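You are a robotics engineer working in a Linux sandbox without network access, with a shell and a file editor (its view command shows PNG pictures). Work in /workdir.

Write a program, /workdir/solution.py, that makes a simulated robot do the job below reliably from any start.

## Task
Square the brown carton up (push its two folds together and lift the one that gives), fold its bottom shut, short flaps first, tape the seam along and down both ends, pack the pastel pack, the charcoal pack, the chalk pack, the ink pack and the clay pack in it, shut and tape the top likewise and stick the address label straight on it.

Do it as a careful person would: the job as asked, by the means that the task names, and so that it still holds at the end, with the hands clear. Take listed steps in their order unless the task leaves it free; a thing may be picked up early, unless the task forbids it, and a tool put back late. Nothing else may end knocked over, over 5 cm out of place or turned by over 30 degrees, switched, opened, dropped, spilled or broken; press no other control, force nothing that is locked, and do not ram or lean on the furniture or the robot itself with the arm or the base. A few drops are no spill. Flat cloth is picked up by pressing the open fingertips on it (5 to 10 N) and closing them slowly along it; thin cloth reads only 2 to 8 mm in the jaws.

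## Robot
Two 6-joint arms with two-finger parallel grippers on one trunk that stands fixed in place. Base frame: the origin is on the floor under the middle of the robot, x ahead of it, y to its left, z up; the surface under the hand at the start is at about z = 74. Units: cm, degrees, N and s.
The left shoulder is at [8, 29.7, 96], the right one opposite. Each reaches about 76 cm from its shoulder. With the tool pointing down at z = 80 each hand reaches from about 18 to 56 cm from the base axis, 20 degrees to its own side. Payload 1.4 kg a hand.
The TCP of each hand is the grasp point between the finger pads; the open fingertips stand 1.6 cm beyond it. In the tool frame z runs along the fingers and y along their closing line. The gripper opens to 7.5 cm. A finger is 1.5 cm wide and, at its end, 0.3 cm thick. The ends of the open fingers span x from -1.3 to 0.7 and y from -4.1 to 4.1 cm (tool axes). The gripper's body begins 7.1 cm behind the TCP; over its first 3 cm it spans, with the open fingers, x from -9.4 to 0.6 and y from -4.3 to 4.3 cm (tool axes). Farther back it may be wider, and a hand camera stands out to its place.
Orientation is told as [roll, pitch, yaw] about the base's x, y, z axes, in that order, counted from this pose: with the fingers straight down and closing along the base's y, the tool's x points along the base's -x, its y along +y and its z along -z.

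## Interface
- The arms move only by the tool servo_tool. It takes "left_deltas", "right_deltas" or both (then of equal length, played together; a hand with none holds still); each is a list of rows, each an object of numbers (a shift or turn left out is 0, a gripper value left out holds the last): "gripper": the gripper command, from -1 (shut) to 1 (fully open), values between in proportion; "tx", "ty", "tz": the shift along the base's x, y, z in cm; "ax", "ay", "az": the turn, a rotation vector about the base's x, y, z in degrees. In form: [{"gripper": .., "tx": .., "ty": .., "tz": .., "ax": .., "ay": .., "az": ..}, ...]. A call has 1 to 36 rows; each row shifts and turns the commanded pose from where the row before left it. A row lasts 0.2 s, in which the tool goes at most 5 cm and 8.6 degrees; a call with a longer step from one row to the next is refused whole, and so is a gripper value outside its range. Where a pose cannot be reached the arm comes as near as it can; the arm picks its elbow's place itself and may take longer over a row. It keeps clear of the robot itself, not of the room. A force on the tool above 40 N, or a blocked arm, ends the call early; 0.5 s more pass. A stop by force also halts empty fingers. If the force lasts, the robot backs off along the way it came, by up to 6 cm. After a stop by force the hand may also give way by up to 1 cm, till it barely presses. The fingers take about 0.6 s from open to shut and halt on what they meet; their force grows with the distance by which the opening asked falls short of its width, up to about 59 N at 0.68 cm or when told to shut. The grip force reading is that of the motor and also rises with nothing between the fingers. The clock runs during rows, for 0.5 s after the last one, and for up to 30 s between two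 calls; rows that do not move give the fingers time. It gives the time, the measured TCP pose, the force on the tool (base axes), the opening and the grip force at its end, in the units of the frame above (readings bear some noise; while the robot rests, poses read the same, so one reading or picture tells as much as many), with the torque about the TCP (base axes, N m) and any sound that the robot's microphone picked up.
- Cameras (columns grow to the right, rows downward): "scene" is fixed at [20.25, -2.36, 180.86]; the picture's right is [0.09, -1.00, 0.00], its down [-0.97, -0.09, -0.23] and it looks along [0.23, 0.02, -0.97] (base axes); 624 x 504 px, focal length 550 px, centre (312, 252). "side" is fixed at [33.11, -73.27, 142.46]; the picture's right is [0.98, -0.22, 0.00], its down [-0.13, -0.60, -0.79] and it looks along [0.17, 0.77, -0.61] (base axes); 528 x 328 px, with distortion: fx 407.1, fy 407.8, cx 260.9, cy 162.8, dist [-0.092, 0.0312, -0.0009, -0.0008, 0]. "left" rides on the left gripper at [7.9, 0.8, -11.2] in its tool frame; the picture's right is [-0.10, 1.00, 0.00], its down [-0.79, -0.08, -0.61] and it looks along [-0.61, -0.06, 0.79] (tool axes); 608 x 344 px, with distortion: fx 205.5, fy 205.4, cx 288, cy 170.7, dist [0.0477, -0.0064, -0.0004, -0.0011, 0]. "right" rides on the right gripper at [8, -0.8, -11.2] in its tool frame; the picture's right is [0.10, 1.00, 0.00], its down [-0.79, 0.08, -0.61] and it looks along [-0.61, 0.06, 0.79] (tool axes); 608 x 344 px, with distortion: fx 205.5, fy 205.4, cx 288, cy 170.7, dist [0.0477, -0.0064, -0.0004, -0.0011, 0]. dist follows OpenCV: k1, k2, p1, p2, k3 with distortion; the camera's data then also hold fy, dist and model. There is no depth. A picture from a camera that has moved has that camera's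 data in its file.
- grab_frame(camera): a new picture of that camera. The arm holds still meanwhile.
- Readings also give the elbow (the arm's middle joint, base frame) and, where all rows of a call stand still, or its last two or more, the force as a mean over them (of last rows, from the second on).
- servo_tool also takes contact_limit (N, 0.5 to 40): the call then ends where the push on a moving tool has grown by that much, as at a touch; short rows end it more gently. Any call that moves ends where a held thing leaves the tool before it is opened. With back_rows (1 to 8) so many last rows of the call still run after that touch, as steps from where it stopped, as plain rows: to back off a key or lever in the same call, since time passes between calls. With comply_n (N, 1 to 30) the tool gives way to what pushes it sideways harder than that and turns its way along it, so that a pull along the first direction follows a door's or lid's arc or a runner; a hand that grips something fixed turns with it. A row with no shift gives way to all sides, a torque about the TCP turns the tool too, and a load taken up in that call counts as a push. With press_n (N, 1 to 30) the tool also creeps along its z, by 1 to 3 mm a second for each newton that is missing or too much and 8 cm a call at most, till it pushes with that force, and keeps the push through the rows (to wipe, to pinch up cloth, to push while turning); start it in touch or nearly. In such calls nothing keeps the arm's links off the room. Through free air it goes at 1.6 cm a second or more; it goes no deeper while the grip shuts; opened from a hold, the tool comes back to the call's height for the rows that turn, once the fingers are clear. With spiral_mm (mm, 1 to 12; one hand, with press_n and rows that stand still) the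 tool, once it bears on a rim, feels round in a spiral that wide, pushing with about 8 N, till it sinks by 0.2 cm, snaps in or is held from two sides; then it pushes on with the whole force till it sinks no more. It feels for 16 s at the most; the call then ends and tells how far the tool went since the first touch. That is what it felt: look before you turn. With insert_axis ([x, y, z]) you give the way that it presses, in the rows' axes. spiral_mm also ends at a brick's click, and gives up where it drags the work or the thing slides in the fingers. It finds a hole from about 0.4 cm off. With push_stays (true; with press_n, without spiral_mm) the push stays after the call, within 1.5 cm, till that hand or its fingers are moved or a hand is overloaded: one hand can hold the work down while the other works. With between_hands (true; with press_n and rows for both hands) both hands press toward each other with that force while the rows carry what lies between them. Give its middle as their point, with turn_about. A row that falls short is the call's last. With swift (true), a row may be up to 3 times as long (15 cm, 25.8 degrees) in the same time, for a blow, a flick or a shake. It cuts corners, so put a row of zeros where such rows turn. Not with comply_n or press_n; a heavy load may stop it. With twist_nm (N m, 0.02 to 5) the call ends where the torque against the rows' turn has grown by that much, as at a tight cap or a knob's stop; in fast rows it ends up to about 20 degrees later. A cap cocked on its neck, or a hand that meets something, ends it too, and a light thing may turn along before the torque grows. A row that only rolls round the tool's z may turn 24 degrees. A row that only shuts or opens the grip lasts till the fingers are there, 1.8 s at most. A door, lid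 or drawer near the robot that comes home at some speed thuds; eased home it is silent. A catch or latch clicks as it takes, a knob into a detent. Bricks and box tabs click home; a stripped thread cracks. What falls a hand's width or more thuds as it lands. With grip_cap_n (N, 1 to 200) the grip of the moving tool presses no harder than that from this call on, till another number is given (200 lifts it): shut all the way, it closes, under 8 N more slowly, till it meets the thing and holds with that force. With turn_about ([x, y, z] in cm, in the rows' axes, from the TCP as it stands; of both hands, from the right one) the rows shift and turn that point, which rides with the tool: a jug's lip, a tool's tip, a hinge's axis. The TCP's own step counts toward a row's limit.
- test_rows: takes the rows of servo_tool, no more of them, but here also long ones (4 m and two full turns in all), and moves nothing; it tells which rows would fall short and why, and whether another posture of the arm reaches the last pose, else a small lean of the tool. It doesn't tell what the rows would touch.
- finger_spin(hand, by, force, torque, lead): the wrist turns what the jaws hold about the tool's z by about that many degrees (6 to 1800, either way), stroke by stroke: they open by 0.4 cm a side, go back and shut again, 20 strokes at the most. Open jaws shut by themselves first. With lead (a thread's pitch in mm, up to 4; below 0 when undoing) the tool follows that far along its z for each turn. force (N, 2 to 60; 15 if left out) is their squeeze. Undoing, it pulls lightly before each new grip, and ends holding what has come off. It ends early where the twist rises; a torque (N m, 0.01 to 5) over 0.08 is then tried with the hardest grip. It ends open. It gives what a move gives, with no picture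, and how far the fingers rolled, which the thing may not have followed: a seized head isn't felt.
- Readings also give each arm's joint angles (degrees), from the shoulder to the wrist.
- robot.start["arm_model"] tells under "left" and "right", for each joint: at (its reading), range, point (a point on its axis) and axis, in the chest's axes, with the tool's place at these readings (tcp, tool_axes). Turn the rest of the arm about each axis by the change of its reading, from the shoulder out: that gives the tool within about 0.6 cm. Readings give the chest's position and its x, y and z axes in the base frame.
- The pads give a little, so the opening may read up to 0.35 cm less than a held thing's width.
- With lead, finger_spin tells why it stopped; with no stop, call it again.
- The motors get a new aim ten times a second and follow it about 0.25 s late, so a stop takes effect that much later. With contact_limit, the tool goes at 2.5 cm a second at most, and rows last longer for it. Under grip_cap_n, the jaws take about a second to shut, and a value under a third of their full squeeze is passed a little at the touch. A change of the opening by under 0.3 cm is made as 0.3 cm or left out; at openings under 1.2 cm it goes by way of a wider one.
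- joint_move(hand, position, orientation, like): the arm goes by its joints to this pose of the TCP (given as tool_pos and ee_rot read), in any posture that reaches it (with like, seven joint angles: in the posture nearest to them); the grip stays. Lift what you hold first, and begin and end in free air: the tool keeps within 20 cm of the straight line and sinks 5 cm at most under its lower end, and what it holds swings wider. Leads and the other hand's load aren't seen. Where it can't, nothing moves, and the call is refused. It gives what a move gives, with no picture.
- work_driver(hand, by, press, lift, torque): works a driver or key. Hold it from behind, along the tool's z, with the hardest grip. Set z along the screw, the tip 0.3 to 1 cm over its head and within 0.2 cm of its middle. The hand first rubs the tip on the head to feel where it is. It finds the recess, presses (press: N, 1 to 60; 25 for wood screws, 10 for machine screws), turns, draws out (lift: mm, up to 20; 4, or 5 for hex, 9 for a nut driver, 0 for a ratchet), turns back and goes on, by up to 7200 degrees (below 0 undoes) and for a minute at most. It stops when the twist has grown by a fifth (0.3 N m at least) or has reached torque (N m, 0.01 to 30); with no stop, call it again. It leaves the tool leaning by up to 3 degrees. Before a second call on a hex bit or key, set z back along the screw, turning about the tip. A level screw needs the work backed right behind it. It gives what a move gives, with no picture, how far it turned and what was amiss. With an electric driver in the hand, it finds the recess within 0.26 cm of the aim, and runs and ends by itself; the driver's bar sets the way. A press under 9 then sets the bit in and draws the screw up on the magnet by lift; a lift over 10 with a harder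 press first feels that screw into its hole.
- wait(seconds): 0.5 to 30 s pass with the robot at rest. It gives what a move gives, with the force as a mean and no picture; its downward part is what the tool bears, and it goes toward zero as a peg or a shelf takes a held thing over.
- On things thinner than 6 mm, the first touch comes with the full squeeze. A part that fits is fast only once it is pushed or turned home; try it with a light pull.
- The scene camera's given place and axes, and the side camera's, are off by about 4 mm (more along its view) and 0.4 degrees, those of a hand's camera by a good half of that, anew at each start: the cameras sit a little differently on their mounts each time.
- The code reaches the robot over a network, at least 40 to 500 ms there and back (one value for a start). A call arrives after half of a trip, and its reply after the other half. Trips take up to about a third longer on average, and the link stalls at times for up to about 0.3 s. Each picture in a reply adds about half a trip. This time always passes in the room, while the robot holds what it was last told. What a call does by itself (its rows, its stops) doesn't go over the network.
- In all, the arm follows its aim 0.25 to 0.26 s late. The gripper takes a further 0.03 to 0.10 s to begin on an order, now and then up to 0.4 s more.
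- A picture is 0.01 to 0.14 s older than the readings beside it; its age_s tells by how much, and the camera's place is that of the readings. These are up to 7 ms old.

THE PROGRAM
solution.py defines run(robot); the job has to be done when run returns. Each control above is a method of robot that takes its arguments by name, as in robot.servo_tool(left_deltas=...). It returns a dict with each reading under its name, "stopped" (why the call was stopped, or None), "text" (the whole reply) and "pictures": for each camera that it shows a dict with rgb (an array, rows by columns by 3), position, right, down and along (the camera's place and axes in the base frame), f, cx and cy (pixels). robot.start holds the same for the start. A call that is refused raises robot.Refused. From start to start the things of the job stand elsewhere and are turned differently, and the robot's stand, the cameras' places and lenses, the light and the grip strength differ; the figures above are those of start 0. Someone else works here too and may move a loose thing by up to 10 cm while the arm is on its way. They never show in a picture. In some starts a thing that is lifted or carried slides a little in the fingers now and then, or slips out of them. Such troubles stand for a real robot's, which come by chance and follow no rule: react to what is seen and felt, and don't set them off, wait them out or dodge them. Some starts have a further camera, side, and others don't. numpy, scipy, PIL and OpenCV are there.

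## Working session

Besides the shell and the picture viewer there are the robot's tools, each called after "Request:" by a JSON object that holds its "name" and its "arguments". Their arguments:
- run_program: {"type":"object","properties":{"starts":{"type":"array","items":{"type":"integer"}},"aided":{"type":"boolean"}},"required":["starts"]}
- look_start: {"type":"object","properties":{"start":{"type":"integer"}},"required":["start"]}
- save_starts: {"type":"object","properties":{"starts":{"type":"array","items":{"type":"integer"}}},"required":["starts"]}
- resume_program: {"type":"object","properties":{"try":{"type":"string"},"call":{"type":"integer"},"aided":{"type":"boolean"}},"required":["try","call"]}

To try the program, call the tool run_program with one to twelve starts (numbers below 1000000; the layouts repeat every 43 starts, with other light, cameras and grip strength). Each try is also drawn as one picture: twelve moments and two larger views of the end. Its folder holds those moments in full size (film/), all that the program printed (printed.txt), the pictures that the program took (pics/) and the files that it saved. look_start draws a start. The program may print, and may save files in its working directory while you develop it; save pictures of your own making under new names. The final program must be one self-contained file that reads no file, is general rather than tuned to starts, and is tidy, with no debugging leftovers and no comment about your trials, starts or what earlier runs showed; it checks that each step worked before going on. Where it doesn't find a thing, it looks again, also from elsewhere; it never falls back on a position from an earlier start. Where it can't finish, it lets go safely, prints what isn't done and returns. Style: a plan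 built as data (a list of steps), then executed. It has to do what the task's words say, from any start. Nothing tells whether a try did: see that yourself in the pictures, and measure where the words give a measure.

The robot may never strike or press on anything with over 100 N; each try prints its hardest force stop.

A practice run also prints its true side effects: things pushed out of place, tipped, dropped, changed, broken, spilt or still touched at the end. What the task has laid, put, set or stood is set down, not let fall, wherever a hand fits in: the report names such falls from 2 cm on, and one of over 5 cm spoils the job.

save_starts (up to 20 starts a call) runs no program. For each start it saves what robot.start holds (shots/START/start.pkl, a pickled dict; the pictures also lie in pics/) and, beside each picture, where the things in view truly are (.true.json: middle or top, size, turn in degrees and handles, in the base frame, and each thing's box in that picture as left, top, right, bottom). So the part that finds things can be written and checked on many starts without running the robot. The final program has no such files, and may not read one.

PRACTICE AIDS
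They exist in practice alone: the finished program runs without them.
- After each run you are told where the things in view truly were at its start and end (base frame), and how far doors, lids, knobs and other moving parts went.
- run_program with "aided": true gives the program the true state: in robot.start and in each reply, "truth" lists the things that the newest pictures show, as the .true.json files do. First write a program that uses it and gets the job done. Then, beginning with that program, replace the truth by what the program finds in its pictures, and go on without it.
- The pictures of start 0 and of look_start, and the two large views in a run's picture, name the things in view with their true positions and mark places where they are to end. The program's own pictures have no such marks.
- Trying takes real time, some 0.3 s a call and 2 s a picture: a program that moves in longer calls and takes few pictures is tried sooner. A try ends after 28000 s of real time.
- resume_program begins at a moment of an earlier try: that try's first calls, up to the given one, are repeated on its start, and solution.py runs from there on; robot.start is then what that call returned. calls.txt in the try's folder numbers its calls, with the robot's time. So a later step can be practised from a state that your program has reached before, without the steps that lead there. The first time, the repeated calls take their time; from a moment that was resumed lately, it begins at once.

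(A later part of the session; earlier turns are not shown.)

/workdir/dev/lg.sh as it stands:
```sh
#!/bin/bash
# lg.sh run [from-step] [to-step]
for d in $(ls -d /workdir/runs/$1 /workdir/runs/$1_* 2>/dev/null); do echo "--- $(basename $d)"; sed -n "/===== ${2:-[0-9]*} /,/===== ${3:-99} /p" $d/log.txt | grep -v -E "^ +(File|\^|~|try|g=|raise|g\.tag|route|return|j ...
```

```bash
cd /workdir; cat dev/dv.py; cat dev/whole.py; ls runs | tail -60; cat dev/seq.py
```

```text
"""dev layer: loads the parts into one namespace, adds logging, truth and checkpoints"""
import glob, pickle, os, sys, time
for _f in sorted(glob.glob('/workdir/parts/p*.py')): exec(compile(open(_f).read(),_f,'exec'),globals())
np.set_printoptions(precision=2,suppress=True,linewidth=220)
V=vec
class DRig(Job):
    def __init__(s,robot,n=0):
        Job.__init__(s,robot); s.n=n; s.truth={}; s.k=0; s.heed(robot.start); s.log=[]; s.tag=''
    def __getstate__(s): return {k:v for k,v in s.__dict__.items() if k!='robot'}
    def heed(s,r):
        for t in r.get('truth') or []: s.truth[t['name']]=t
        if r.get('pictures'):
            s.last={t['name']:t for t in r.get('truth') or []}; s.aided=bool(s.truth)
            if 'scene' in r['pictures'] and s.last:
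                c,yaw,_,_=true_carton(s,s.last)
                if c is not None and yaw==yaw: s.true_box=V(*c[:2],yaw)
    def call(s,control,**kw):
        s.n+=1; r=Rig.call(s,control,**kw); s.heed(r)
        for l in r.get('text','').split('\n'):
            if any(w in l.lower() for w in ('sound','heard','micro')): print('   SOUND [%d]'%s.n,l[:200])
        if control=='servo_tool' and 'out of reach' in r['text']: print('   !! [%d]'%s.n,[l[:200] for l in r['text'].split('\n') if 'out of reach' in l])
        elif r.get('stopped') and 'contact_limit' not in kw:
            print('   !! [%d]'%s.n,r['stopped'][:110])
            for h in SIDE: s.show(h)
        return r
    def route(s,h,goal,width):
        w=Rig.route(s,h,goal,width); q=np.array([np.interp(np.linspace(0,3,31),range(4),j) for j in w.T]).T; c=s.clearance(h,q,width)
        if c[3:-3].min()<2: print('   route',h,'[%d] clearance'%s.n,c[::3].round(1))
        return w
    def show(s,h,tag=''):
        p,R=s.pose(h); q,m=inverse(h,*s.aim[h])
        print(f"[{s.n}] {tag} {h[0]} t{s.reading['clock']} p{p.round(1)} e{(p-s.aim[h][0]).round(1)} r{turn_between(s.aim[h][1],R).round(0)} m{m:.0f} F{s.force(h)} w{s.width(h)}")
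    def pic(s,cam,name=''):
        r=s.call('grab_frame',camera=cam); P=r['pictures'][cam]; s.k+=1; name=f'p{s.k:03d}_{name}_{cam}'
        cv2.imwrite(name+'.png',P['rgb'][:,:,::-1])
        pickle.dump(dict(P=P,r={k:v for k,v in s.reading.items() if k not in('pictures','arm_model')},truth=r.get('truth'),aim=dict(s.aim),errors=s.errors,places=dict(s.places),n=s.n),open(name+'.pkl','wb'))
        return P
    def picture(s,camera): return s.pic(camera,s.tag)
    def save(s,name,extra=None):
        pickle.dump((s,extra),open(f'ck_{name}.pkl','wb')); print('CHECKPOINT',name,'call',s.n,'t',s.reading['clock'])
    def box(s,tag='',cam='scene'):
        r=s.call('grab_frame',camera=cam); T={t['name']:t for t in r['truth']}
        W={k:V(*T[n]['centre']) for k,n in (('f','brown carton'),('b','brown carton back wall'),('l','brown carton left wall'),('r','brown carton right wall')) if n in T}
        ax=[T[n]['axis'] for n in T if n.endswith('wall')]
        fl=' '.join('%s%s%d'%(k[13],k.split()[3][0],round(t['now'])) for k,t in sorted(T.items()) if k.endswith('flap') and abs(t['now'])>1.5)
        c=(W['f']+W['b'])/2 if 'f' in W and 'b' in W else (W['l']+W['r'])/2 if 'l' in W and 'r' in W else None
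        yaw=T['brown carton']['yaw']%180 if 'brown carton' in T else None
        if tag is not None: print(tag,'c',None if c is None else c.round(1),'yaw',yaw,'axis',ax[:1],'shear',s.truth['brown carton left wall']['now'],fl,'F',s.force('left').round(),s.force('right').round())
        return c,yaw
    def world(s):
        for k,t in s.truth.items():
            if k.endswith('pack') or k in('red tape gun','label feeder'):
                s.solids[k.split()[-2] if 'gun' not in k else 'gun']=block(t['centre'],V(*t['size'])/2,turn(Z,t['yaw']))
def old(robot,path):
    sys.path.insert(0,'/workdir/dev'); o=pickle.load(open('/workdir/runs/'+path,'rb'))
    s=DRig.__new__(DRig); s.robot=type('R',(),{'start':o.r}); Rig.__init__(s,s.robot); s.robot=robot; s.aim=dict(o.cmd); s.n=o.n; s.truth=o.truth; s.k=0; return s
def resume(robot,path):
    s,extra=pickle.load(open('/workdir/runs/'+path,'rb')); s.robot=robot; s.k=0; s.__dict__.setdefault('sounds',''); s.__dict__.setdefault('adrift',set()); s.__dict__.setdefault('loosened',False); s.__dict__.setdefault('off_across',0); s.solids.pop('mount',0); s.solids.pop('mast',0); s.solids.update(BODY); return s,extra
import contextlib, traceback
@contextlib.contextmanager
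def logged():
    with open('log.txt','w',buffering=1) as f, contextlib.redirect_stdout(f):
        try: yield
        except Exception: traceback.print_exc(file=f)
def true_place(g,k):
    t=g.truth.get({'label':'address label','gun':'red tape gun','flat':'brown carton'}.get(k,k+' pack'))
    if t is None: return None
    if k=='gun': return V(*t['handles'][0][:2],t['yaw'])
    if k=='flat': return V(*(V(*t['centre'])+7.5*V(cos(t['yaw']),sin(t['yaw']),0))[:2],t['yaw']+180)
    return V(*t['centre'][:2],t['yaw']+90)
def err(g,k,p=None):
    t=true_place(g,k); p=g.places.get(k) if p is None else p
    return None if t is None or p is None else V(*(p-t)[:2],wrap(p[2]-t[2],180)).round(1)
def true_carton(g,T):
    W={k:V(*T[n]['centre']) for k,n in (('f','brown carton'),('b','brown carton back wall'),('l','brown carton left wall'),('r','brown carton right wall')) if n in T}
    c=(W['f']+W['b'])/2 if 'f' in W and 'b' in W else (W['l']+W['r'])/2 if 'l' in W and 'r' in W else None
    sh=g.truth.get('brown carton left wall',{}).get('now',90); yaw=T['brown carton']['yaw']%180 if 'brown carton' in T else np.nan
    fl=' '.join('%s%s%d'%(k[13],k.split()[3][0],round(t['now'])) for k,t in sorted(T.items()) if k.endswith('flap') and abs(t['now'])>2.5)
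    return c,yaw,sh,fl
class Stop(BaseException): pass
def go(g,first=0,until=99,patience=99):
    g.until,g.patience,g.troubles=until,patience,0
    try: print("UNDONE",execute(g,first))
    except Stop: pass
def fmt(a): return '%.1f'%a if isinstance(a,(float,np.floating)) else str(a.round(1)) if isinstance(a,np.ndarray) else str([fmt(x) for x in a]).replace("'",'') if isinstance(a,(list,tuple)) else str(a)
def dbg(g,*a):
    if not isinstance(g,DRig): return
    if a[0]=='step': g.tag='s%02d'%a[1]; print('=====',a[1],PLAN[a[1]][0]); return
    if a[0]=='done':
        g.save('%02d'%a[1])
        if a[1]>=getattr(g,'until',99): raise Stop()
        return
    if a[0]=='trouble':
        t=traceback.extract_tb(sys.exc_info()[2]); print('TROUBLE [%d]'%g.n,type(sys.exc_info()[1]).__name__,' > '.join('%s:%d'%(f.name,f.lineno) for f in t[1:])); g.troubles=getattr(g,'troubles',0)+1
        if g.troubles>getattr(g,'patience',99): print(sys.exc_info()[1]); raise Stop()
        return
    key=a[-1] if isinstance(a[-1],str) and a[-1] in('truth','roller','pack','label','gun','slide') and len(a)>1 else None; s=' '.join(fmt(x) for x in (a[:-1] if key else a)); x=''
    try:
        if a[0] in('seek','seek near') and a[2] is not None:
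            if a[1] in('carton','tube'):
                c,yaw,sh,fl=true_carton(g,g.last)
                if c is not None: x='err %s shear %d %s'%(fmt(V(*(a[2][:2]-c[:2]),wrap(a[2][2]-yaw,180))),sh,fl)
            elif a[1]=='gun' and len(a[2])>3: G=g.last.get('red tape gun'); x='true %s %s tilt %s'%(fmt(V(*G['handles'][0])-GUN_Z*Z),G['yaw'],G['tilt']) if G else ''
            elif a[1] in('label','gun','flat',*PACKS): x='err %s'%err(g,a[1],a[2])
        if key and g.aided and key in getattr(g,'peek',()):
            g.call('grab_frame',camera='right' if key in('roller','gun') else 'scene'); T=g.last
            if key=='truth': c,yaw,sh,fl=true_carton(g,T); x='| c %s yaw %.0f shear %.0f %s'%(fmt(c),yaw,sh,fl)
            if key=='roller' and 'red tape gun' in T:
                p=g.true_box; t,B=axes(p); G=T['red tape gun']; H=V(*G['handles'][0])-V(*p[:2],g.crease+LID); d=V(*G['centre'])-V(*G['handles'][0])
                z=complex(d@t,d[2]); z=z/abs(z)*np.sqrt(max(9.51**2-(d@B)**2,1))*np.exp(1j*np.radians(18.9))*23.76/9.51
                x='| true '+fmt(V(H@t+z.real,H[2]+z.imag,H@B+2.5*d@B,np.degrees(np.angle(-z))-8.47))
            if key=='gun':
                G=T['red tape gun']; P=compose(g.pose('right'),undo(g.grasp)); H=(V(*G['handles'][0])-P[0])@P[1]; C=(V(*G['centre'])-P[0])@P[1]; x='| handle %s centre-handle %s'%(fmt(H),fmt(C-H))
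            if key=='slide':
                g.call('grab_frame',camera='left'); t=g.truth[a[1]+' pack']; x='| %s yaw %d tilt %d'%(fmt(V(*t['centre'])),t['yaw']+90,t['tilt'])
            if key in('pack','label'):
                if key=='pack': g.call('grab_frame',camera='left')
                t=g.truth[a[1]+' pack' if key=='pack' else 'address label']; p=g.true_box; A,B=axes(p); d=V(*t['centre'])-V(*p[:2],0)
                x='| s %.1f b %.1f z %s yaw %d tilt %d'%(d@A,d@B,t['foot_top_z'],wrap(t['yaw']+90-p[2],180),t['tilt'])
        if key=='roller': x+=' F '+fmt(g.force('right'))
    except Exception as e: x='?'+repr(e)
    print('[%d t%d]'%(g.n,g.reading['clock']),s,x)
del run
def run_plan(g,first=0,last=99):
    """dev executor: no retries, a checkpoint after each step"""
    for i,(words,step,*args) in list(enumerate(PLAN))[first:last+1]:
        g.tag='s%02d'%i; print('=====',i,words); step(g,*args); g.save('%02d'%i)
def auto(robot,run,ck):
    return resume(robot,'%s_%s/ck_%02d.pkl'%(run,os.path.basename(os.getcwd()).split('_')[1],ck))[0]
import sys; sys.path.insert(0,'/workdir/dev')
from dv import *
def run(robot):
    with logged():
        g=DRig(robot); go(g,0,patience=4)
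137_start54
137_start56
137_start58
137_start60
137_start61
137_start7
138_start62
138_start63
138_start65
138_start66
138_start67
138_start68
138_start70
138_start71
138_start72
138_start74
138_start75
138_start76
139_start108
139_start109
139_start110
139_start113
139_start45
139_start46
139_start50
139_start59
139_start73
139_start77
139_start81
139_start82
140_start100
140_start86
140_start87
140_start90
140_start91
140_start92
140_start94
140_start95
140_start96
140_start97
140_start98
140_start99
141_start43
141_start44
141_start45
141_start46
142_start45
143_start77
144_start110
145_start81
146_start100
146_start48
146_start49
146_start50
146_start51
146_start52
146_start53
146_start86
146_start94
146_start97
"""seq.py run : left,right,scene picture triples (tape checks)"""
import sys,glob,os
P=sorted(glob.glob('/workdir/runs/%s/pics/*.png'%sys.argv[1]),key=lambda p:int(os.path.basename(p).split('_')[0]))
c=[os.path.basename(p)[:-4].split('_')[1] for p in P]
for i in range(len(P)-2):
    if c[i:i+3]==['left','right','scene'] and i>10: print(*P[i:i+3],end=' ')
```

```bash
cd /workdir; bash dev/lg.sh 146_start97 25 28 | cut -c1-200 | sed -n 220,330p
```

```text
[857 t1408] roller [6. 1.2 48. 0.5 -7. ] [6.1 1.2 1. ] -0.3 None F [1.9 2.8 4.3]
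[858 t1408] sight -0.7 -0.9 
[862 t1419] roller [7. 1.2 38. 0. -8. ] [7.1 1.2 0.7] -0.3 None F [0. 0. 5.1]
[863 t1420] roller [7.8 1.2 38. 0. -8. ] [7.4 1.1 0.5] -0.1 None F [1.8 -1.7 5.4]
[864 t1421] roller [8.6 1.2 38. 0. -8. ] [7.8 1.1 0.3] 0.2 None F [0.7 -2.5 4.7]
 SOUND [865] heard: rip
[865 t1422] roller [9.4 1.2 38. 0. -8. ] [8.3 1.1 0.3] 0.6 None F [1.1 -3.1 4.4]
[866 t1423] roller [10.2 1.2 38. 0. -7.5] [9. 1.1 0.2] 0.9 None F [1.1 -3.4 3.6]
[867 t1424] roller [11. 1.2 38. 0. -6.4] [9.6 1.1 0.3] 1.2 None F [1.3 -3.1 3.1]
 SOUND [868] heard: rip
[868 t1425] roller [11.8 1.2 38. 0. -5.5] [10.6 1.1 0.5] 1.2 None F [0.7 -3. 2.2]
[869 t1426] roller [12.6 1.2 38. 0. -5.5] [11.6 1.1 0.6] 1.1 None F [-0.1 -3.4 2.3]
[870 t1427] roller [13.4 1.2 38. 0. -5.5] [14.9 -2.9 -0.3] 0.9 None F [1.4 -0.5 -3.8]
[871 t1428] roller [13.2 0.5 38. ] [14. -1.7 0.5] 1.7 None F [0.5 -2.6 -4.1]
[872 t1429] roller [13.2 1.2 38. ] [13.9 -1.3 0.9] 1.3 None F [-0.2 -1.5 -5.7]
[873 t1431] roller [12.5 -0.9 38. -4. ] [12.7 -1. 0.8] 0.7 None F [-4.3 1.7 -1.9]
 SOUND [874] heard: rip
[874 t1432] roller [12.5 -0.9 38. -9. ] [12.3 -0.9 0.8] 0.5 None F [-7.9 2.2 -1. ]
 SOUND [875] heard: rip
[875 t1433] roller [12.5 -2.3 38. -10. ] [12.2 -2.1 0.9] 0.2 None F [-9.4 3.7 -1.8]
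 SOUND [876] heard: rip
[876 t1434] roller [12.5 -4. 38. -10. ] [12.2 -3.8 0.6] 0.1 None F [-7.3 3.5 -2.5]
 SOUND [877] heard: snap, rip
[877 t1436] roller [12.5 -5.6 38. -10. ] [11.3 -5.3 0.3] 0.3 None F [-5.7 2.3 -0.7]
 SOUND [878] heard: snap
[878 t1438] roller [12.5 -5.5 55. -7. ] [11.3 -5.9 0.5] 0.7 None F [-8. 2. -3.1]
[879 t1440] roller [14.1 -5. 57. ] [13.7 -7.3 -0.7] 0.7 None F [-0.4 -1.7 -6.4]
[879 t1440] cut 
[880 t1442] anchor off 
[881 t1445] aside 
[882 t1447] roller [9.6 11. 52. ] [10.3 8.2 1.2] 1.9 None F [-0.6 0.1 -4.4]
[882 t1447] gun off 
===== 26 lay the gun down again
[885 t1458] gun down [26. -46. 53.] [0.1 -0.5 0.3] 
===== 27 check the top's tape
[888 t1461] seek carton [43.5 -2.2 160.2 89.3] err [0.1 -0.7 -0.8] bt90 rt98
[891 t1473] seek carton [43.5 -2.2 160.2 89.3] err [0.1 -0.7 -0.8] bt90 ft90 lt95 rt98
[897 t1482] seek carton [41. -0.3 113.8 89.1] err [0.1 -0.6 -0.2] bt90 ft90 lt95 rt98
[897 t1482] steer 50.0 False 10 [41. 0. 112.] [41. 0. 112.] [41. -0.3 113.8] 
[899 t1485] seek carton [41. -0.3 113.6 89.2] err [0.1 -0.6 -0.4] bt90 ft90 lt95 rt98
[902 t1491] seek carton [41. -0.4 114.2 89.2] err [0.1 -0.7 0.2] bt90 ft90 lt95 rt98
[908 t1500] seek carton [40.9 -0.1 78.2 90. ] err [0.2 -0.5 0.2] bt90 ft90 lt94 rt98
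[908 t1500] steer 42 False 10 [41. 0. 80.] [41. 0. 80.] [40.9 -0.1 78.2] 
[910 t1503] seek carton [40.8 -0.3 78.1 88.6] err [0.1 -0.6 -0.9] bt90 ft90 lt94 rt98
[912 t1507] left [45. 44. 44. 43. 43. 40. 39. 40. 41.] 
[914 t1510] right [60. 59. 60. 56. 55. 57. 59. 59. 54.] 
[915 t1510] tape [46.3 45.3 44.9 2.9 3.5 38.9 37.9 35.2 34.3 30.6] 
TROUBLE [915] Failed check_tape:415
Could not check the top's tape: the tape does not cover the seam
[918 t1514] rejoin left [-0.4 -0.2 -1.1] [-0.5 2.1 0.2] 
[920 t1518] rejoin right [-0.4 -0.1 -0.9] [-0.9 1.3 -0.6] 
===== 25 tape the top
[923 t1524] seek carton [40.8 -0.3 78.1 88.8] 
[926 t1534] seek carton [40.8 -0.3 77.5 88.8] err [0.1 -0.6 -1.5] bt90 ft90 lt94 rt98
[932 t1544] seek carton [43.3 -0.8 146. 88.8] err [-0.1 -0.6 -1. ] bt90 ft90 lt94 rt98
[932 t1544] steer 50.0 False 10 [43. -0.5 155. ] [43. -0.5 155. ] [43.3 -0.8 146. ] 
[934 t1548] seek carton [43.4 -0.9 146.3 89.3] err [0.1 -0.7 -0.7] bt90 ft90 lt94 rt98
[937 t1559] seek carton [43.4 -0.9 146.1 89.1] err [0.1 -0.6 -0.9] bt90 ft90 lt94 rt98
[943 t1566] seek carton [41.8 -0.3 156.2 89.4] err [0.1 -0.7 -0.8] bt90 ft90 lt94 rt98
[943 t1566] steer 42 True 10 [41. 0. 155.] [41. 0. 155.] [41.8 -0.3 156.2] 
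[945 t1569] seek carton [41.7 -0.2 156. 89.2] err [0.1 -0.6 -1. ] bt90 ft90 lt94 rt98
[946 t1569] seek gun [30. -33.4 100.3 3.7 -47.3 83.6] 
[947 t1569] seek gun [29.8 -33.4 99.7 2.8 -57. 88.7] 
[955 t1594] gun taken 5.8 [1.8 -0.8 0. ] [0. -1. 0.] [1. 0. 0.] [1. -0. 2.] 
TROUBLE [955] Failed tape:368 > fetch_gun:192 > rest_gun:179 > take_gun:116
Could not tape the top: the fingers missed the gun's handle
[959 t1601] rejoin left [-0.5 -0. -1.6] [0.8 1.9 0.3] 
[962 t1607] rejoin right [0.7 0.2 0.2] [1.4 -1.1 -1.1] 
===== 25 tape the top
[964 t1608] seek carton [41.7 -0.3 156.3 89.2] err [0.1 -0.6 -0.7] bt90 ft90 rt98
[965 t1608] seek gun [28.5 -47. 77.3] err [-0.1 -0.7 0.3]
[967 t1615] seek gun [28.3 -46.9 76.3] err [-0.3 -0.6 -0.7]
[971 t1621] gun taken 2.2 [5. 0. -0.8] [0.4 0. -0.9] [0.9 -0. 0.4] [0.1 -0.1 0.1] 
[972 t1623] lifted 
[973 t1623] seek carton [41.7 -0.3 156.1 89.3] err [0.1 -0.7 -0.9] bt90 ft90 rt98
[975 t1627] seek carton [41.6 -0.4 156.3 89.4] err [0. -0.8 -0.7] bt90 ft90 lt94 rt98
[979 t1631] seam [0.8 0.3 -0.4] 
[980 t1633] seam [1.5 0.7 -1.4] 
[981 t1634] seam [1.1 0.4 -1. ] 
[982 t1635] seam [0.1 -0.3 -0.4] 
[983 t1636] seam [-0.1 -0.6 -0.2] 
[984 t1637] seam [-0.4 -0.7 -0.2] 
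[985 t1637] lid 0.0 843 
[986 t1637] seek carton [43.3 -1.7 157.2 89.7] err [0.1 -0.7 -0.8] bt90 ft90 rt98
[988 t1645] sight -2.4 -0.7 
[989 t1648] roller [-15.5 3.5 76. ] [-15.5 2.7 1.3] 0 None F [-4.7 -1.9 -6.2]
[990 t1649] roller [-16. -2.5 76. ] [-14.7 -2.7 1.1] 0.8 None F [0. 0.3 -3.8]
[991 t1650] roller [-15.7 -2.5 76. ] [-14.8 -3.3 1.1] 1.5 None F [1.5 0.4 -3.7]
[992 t1652] roller [-15.5 -5.4 76. ] [-14.5 -5.8 0.9] 1.1 None F [0.1 0.2 -3.6]
 SOUND [993] heard: rip
[993 t1655] roller [-12.6 -5.4 76. 7. ] [-11.6 -8. 0.6] 1.2 None F [11.1 -2.4 -3.1]
[994 t1656] roller [-11.6 -6. 76. 6. 3. ] [-11.7 -7.4 0.8] 0.7 None F [10.5 -1.9 -5. ]
[995 t1657] roller [-11.6 -4.8 76. 6. 3. ] [-11.7 -6.4 1.1] 1.0 None F [5.1 -3.3 -6.5]
 SOUND [996] heard: rip
[996 t1658] roller [-11.6 -3.6 76. 6. 3. ] [-11.7 -5.1 1.5] 0.9 None F [5.2 -2.5 -7. ]
 SOUND [997] heard: snap, rip
[997 t1659] roller [-11.6 -2.4 76. 6. 3. ] [-11.7 -3.8 1.4] 0.4 None F [5.4 -3.3 -6.6]
[998 t1660] roller [-11.6 -1.2 75.8 6. 3. ] [-11.7 -2.8 1.4] 0.2 None F [5.2 -3.1 -7. ]
 SOUND [999] heard: rip
[999 t1661] roller [-11.6 0. 74.5 6. 3. ] [-11.7 -1.4 1.3] 0.2 None F [6.5 -2.5 -7.1]
[1000 t1663] roller [-11.6 1.2 72.7 4.5 3. ] [-11. 1. 2.3] 0.2 None F [2.3 -2.1 -3.8]
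[1001 t1664] roller [-11.6 2.4 71. 4.5 3. ] [-6.6 1.5 2.2] -0.8 None F [4.3 1.2 -1.8]
 SOUND [1002] heard: rip
[1002 t1667] roller [-9.6 1.2 69. 0. -6. ] [-9. 1.2 1.1] -0.8 None F [1.2 0.2 5.8]
[1003 t1668] roller [-7.9 1.2 69. 0.5 -7. ] [-8.7 1.1 1.2] -0.2 None F [2.8 0. 5.7]
 SOUND [1004] heard: rip
[1004 t1669] roller [-6.3 1.2 69. 0.5 -7. ] [-7.5 1.1 1.4] 0.1 None F [2.6 -0.4 4.9]
 SOUND [1005] heard: rip
[1005 t1670] roller [-4.6 1.2 69. 0.5 -7. ] [-5.9 1.2 1.3] 0.1 None F [2.5 1.5 5. ]
 SOUND [1008] heard: rip
[1008 t1677] roller [-1. 1.2 62. 0.5 -7. ] [-1.4 1.2 1.7] 0.1 None F [3.6 1.4 5.1]
```

```bash
cd /workdir; ls runs/146_start97/*.png | grep -E "s25|s27" | tr '\n' ' '; cat parts/p0*
```

```text
runs/146_start97/p119_s25_scene.png runs/146_start97/p120_s25_scene.png runs/146_start97/p121_s25_right.png runs/146_start97/p122_s25_scene.png runs/146_start97/p123_s25_scene.png runs/146_start97/p124_s25_scene.png runs/146_start97/p125_s25_scene.png runs/146_start97/p126_s25_scene.png runs/146_start97/p127_s25_scene.png runs/146_start97/p128_s25_scene.png runs/146_start97/p129_s25_scene.png runs/146_start97/p130_s25_scene.png runs/146_start97/p131_s25_scene.png runs/146_start97/p132_s25_scene.png runs/146_start97/p133_s25_scene.png runs/146_start97/p134_s25_scene.png runs/146_start97/p135_s25_right.png runs/146_start97/p136_s25_scene.png runs/146_start97/p137_s25_scene.png runs/146_start97/p138_s25_scene.png runs/146_start97/p139_s25_scene.png runs/146_start97/p140_s25_scene.png runs/146_start97/p141_s25_scene.png runs/146_start97/p142_s25_scene.png runs/146_start97/p143_s25_scene.png runs/146_start97/p144_s27_scene.png runs/146_start97/p145_s27_scene.png runs/146_start97/p146_s27_scene.png runs/146_start97/p147_s27_scene.png runs/146_start97/p148_s27_scene.png runs/146_start97/p149_s27_scene.png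 runs/146_start97/p150_s27_scene.png runs/146_start97/p151_s27_scene.png runs/146_start97/p152_s27_scene.png runs/146_start97/p153_s27_scene.png runs/146_start97/p154_s27_scene.png runs/146_start97/p155_s27_scene.png runs/146_start97/p156_s27_scene.png runs/146_start97/p157_s27_left.png runs/146_start97/p158_s27_right.png runs/146_start97/p159_s27_scene.png runs/146_start97/p160_s25_scene.png runs/146_start97/p161_s25_scene.png runs/146_start97/p162_s25_scene.png runs/146_start97/p163_s25_scene.png runs/146_start97/p164_s25_scene.png runs/146_start97/p165_s25_scene.png runs/146_start97/p166_s25_scene.png runs/146_start97/p167_s25_scene.png runs/146_start97/p168_s25_scene.png runs/146_start97/p169_s25_scene.png runs/146_start97/p170_s25_scene.png runs/146_start97/p171_s25_scene.png runs/146_start97/p172_s25_right.png runs/146_start97/p173_s25_scene.png runs/146_start97/p174_s25_scene.png runs/146_start97/p175_s25_scene.png runs/146_start97/p176_s25_scene.png runs/146_start97/p177_s25_scene.png runs/146_start97/p178_s25_scene.png runs/146_start97/p179_s25_scene.png runs/146_start97/p180_s25_scene.png runs/146_start97/p181_s27_scene.png runs/146_start97/p182_s27_scene.png runs/146_start97/p183_s27_scene.png runs/146_start97/p184_s27_scene.png runs/146_start97/p185_s27_scene.png runs/146_start97/p186_s27_scene.png runs/146_start97/p187_s27_scene.png runs/146_start97/p188_s27_left.png runs/146_start97/p189_s27_right.png runs/146_start97/p190_s27_scene.png runs/146_start97/p191_s25_scene.png runs/146_start97/p192_s25_scene.png runs/146_start97/p193_s25_scene.png runs/146_start97/p194_s25_scene.png runs/146_start97/p195_s25_scene.png runs/146_start97/p196_s25_scene.png runs/146_start97/p197_s25_scene.png runs/146_start97/p198_s25_scene.png runs/146_start97/p199_s25_scene.png runs/146_start97/p200_s25_scene.png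 runs/146_start97/p201_s25_scene.png runs/146_start97/p202_s25_right.png runs/146_start97/p203_s25_scene.png runs/146_start97/p204_s25_scene.png runs/146_start97/p205_s25_scene.png runs/146_start97/p206_s25_scene.png runs/146_start97/p207_s25_scene.png runs/146_start97/p208_s25_scene.png runs/146_start97/p209_s25_scene.png runs/146_start97/p210_s25_scene.png runs/146_start97/p211_s27_scene.png runs/146_start97/p212_s27_scene.png runs/146_start97/p213_s27_scene.png runs/146_start97/p214_s27_scene.png runs/146_start97/p215_s27_scene.png runs/146_start97/p216_s27_scene.png runs/146_start97/p217_s27_scene.png runs/146_start97/p218_s27_left.png runs/146_start97/p219_s27_right.png runs/146_start97/p220_s27_scene.png """Squares up, tapes, packs, shuts and labels the brown carton.

Lengths are in cm, angles in degrees and forces in N, in the robot's base frame.
A pose is a pair (point, rotation matrix).
"""
import re
from contextlib import suppress
from functools import partial
from itertools import product, repeat

import cv2
import numpy as np
from scipy.ndimage import distance_transform_edt, map_coordinates
from scipy.optimize import minimize
from scipy.spatial.transform import Rotation

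X, Y, Z = np.eye(3)
DOWN = np.diag([-1.0, 1.0, -1.0])
SIDE = {"left": 1, "right": -1}
UNMOVED = (np.zeros(3), np.eye(3))
TABLE = 74.0


class Failed(Exception):
    """A step did not work. It tells how many steps back the work has to be taken up again."""

    def __init__(self, words, back=0):
        super().__init__(words)
        self.back = back


def vec(*values):
    return np.array(values, float)


def norm(v):
    return np.linalg.norm(v, axis=-1)


def unit(v):
    return v / norm(v)[..., None]


def sin(degrees):
    return np.sin(np.radians(degrees))


def cos(degrees):
    return np.cos(np.radians(degrees))


def heading(v):
    return np.degrees(np.arctan2(v[..., 1], v[..., 0]))


def wrap(degrees, period=360):
    return (degrees + period / 2) % period - period / 2


def turn(axis, degrees):
    return Rotation.from_rotvec(np.multiply.outer(np.radians(degrees), unit(axis))).as_matrix()


def turn_between(a, b):
    return Rotation.from_matrix(b @ a.T).as_rotvec(degrees=True)


def frame(z, x):
    """The rotation whose z axis is z and whose x axis is nearest to x."""
    z = unit(z)
    y = unit(np.cross(z, x))
    return np.stack([np.cross(y, z), y, z], -1)


def at_height(point, z):
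    return vec(point[0], point[1], z)


def shifted(pose, by):
    return pose[0] + by, pose[1]


def backed(pose, by):
    """The pose drawn back along its fingers."""
    return pose[0] - by * pose[1][:, 2], pose[1]


def compose(outer, inner):
    return outer[0] + outer[1] @ inner[0], outer[1] @ inner[1]


def undo(pose):
    return -pose[0] @ pose[1], pose[1].T


def placing(spot, point, rotation):
    """The pose that puts a spot given in tool axes on a point."""
    return point - rotation @ spot, rotation
```

```bash
cd /workdir; cat > /tmp/crop.py <<'E'
import sys,cv2,numpy as np
out,cols,scale,x0,y0,x1,y1=sys.argv[1],int(sys.argv[2]),float(sys.argv[3]),*map(int,sys.argv[4:8])
ims=[]
for f in sys.argv[8:]:
    im=cv2.imread(f)[y0:y1,x0:x1]; im=cv2.resize(im,None,fx=scale,fy=scale,interpolation=cv2.INTER_CUBIC)
    cv2.putText(im,'/'.join(f.split('/')[-2:])[:-4],(3,12),0,0.4,(0,255,255),1); ims.append(im)
while len(ims)%cols: ims.append(0*ims[0])
cv2.imwrite(out,np.vstack([np.hstack(ims[i:i+cols]) for i in range(0,len(ims),cols)]))
E
cp /tmp/crop.py dev/crop.py; R=runs/146_start97; python3 dev/crop.py v/m.png 3 2.2 170 130 430 370 $R/p140_s25_scene.png $R/p141_s25_scene.png $R/p142_s25_scene.png $R/p143_s25_scene.png $R/p144_s27_scene.png $R/p159_s27_scene.png
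```

```text
(no output)
```

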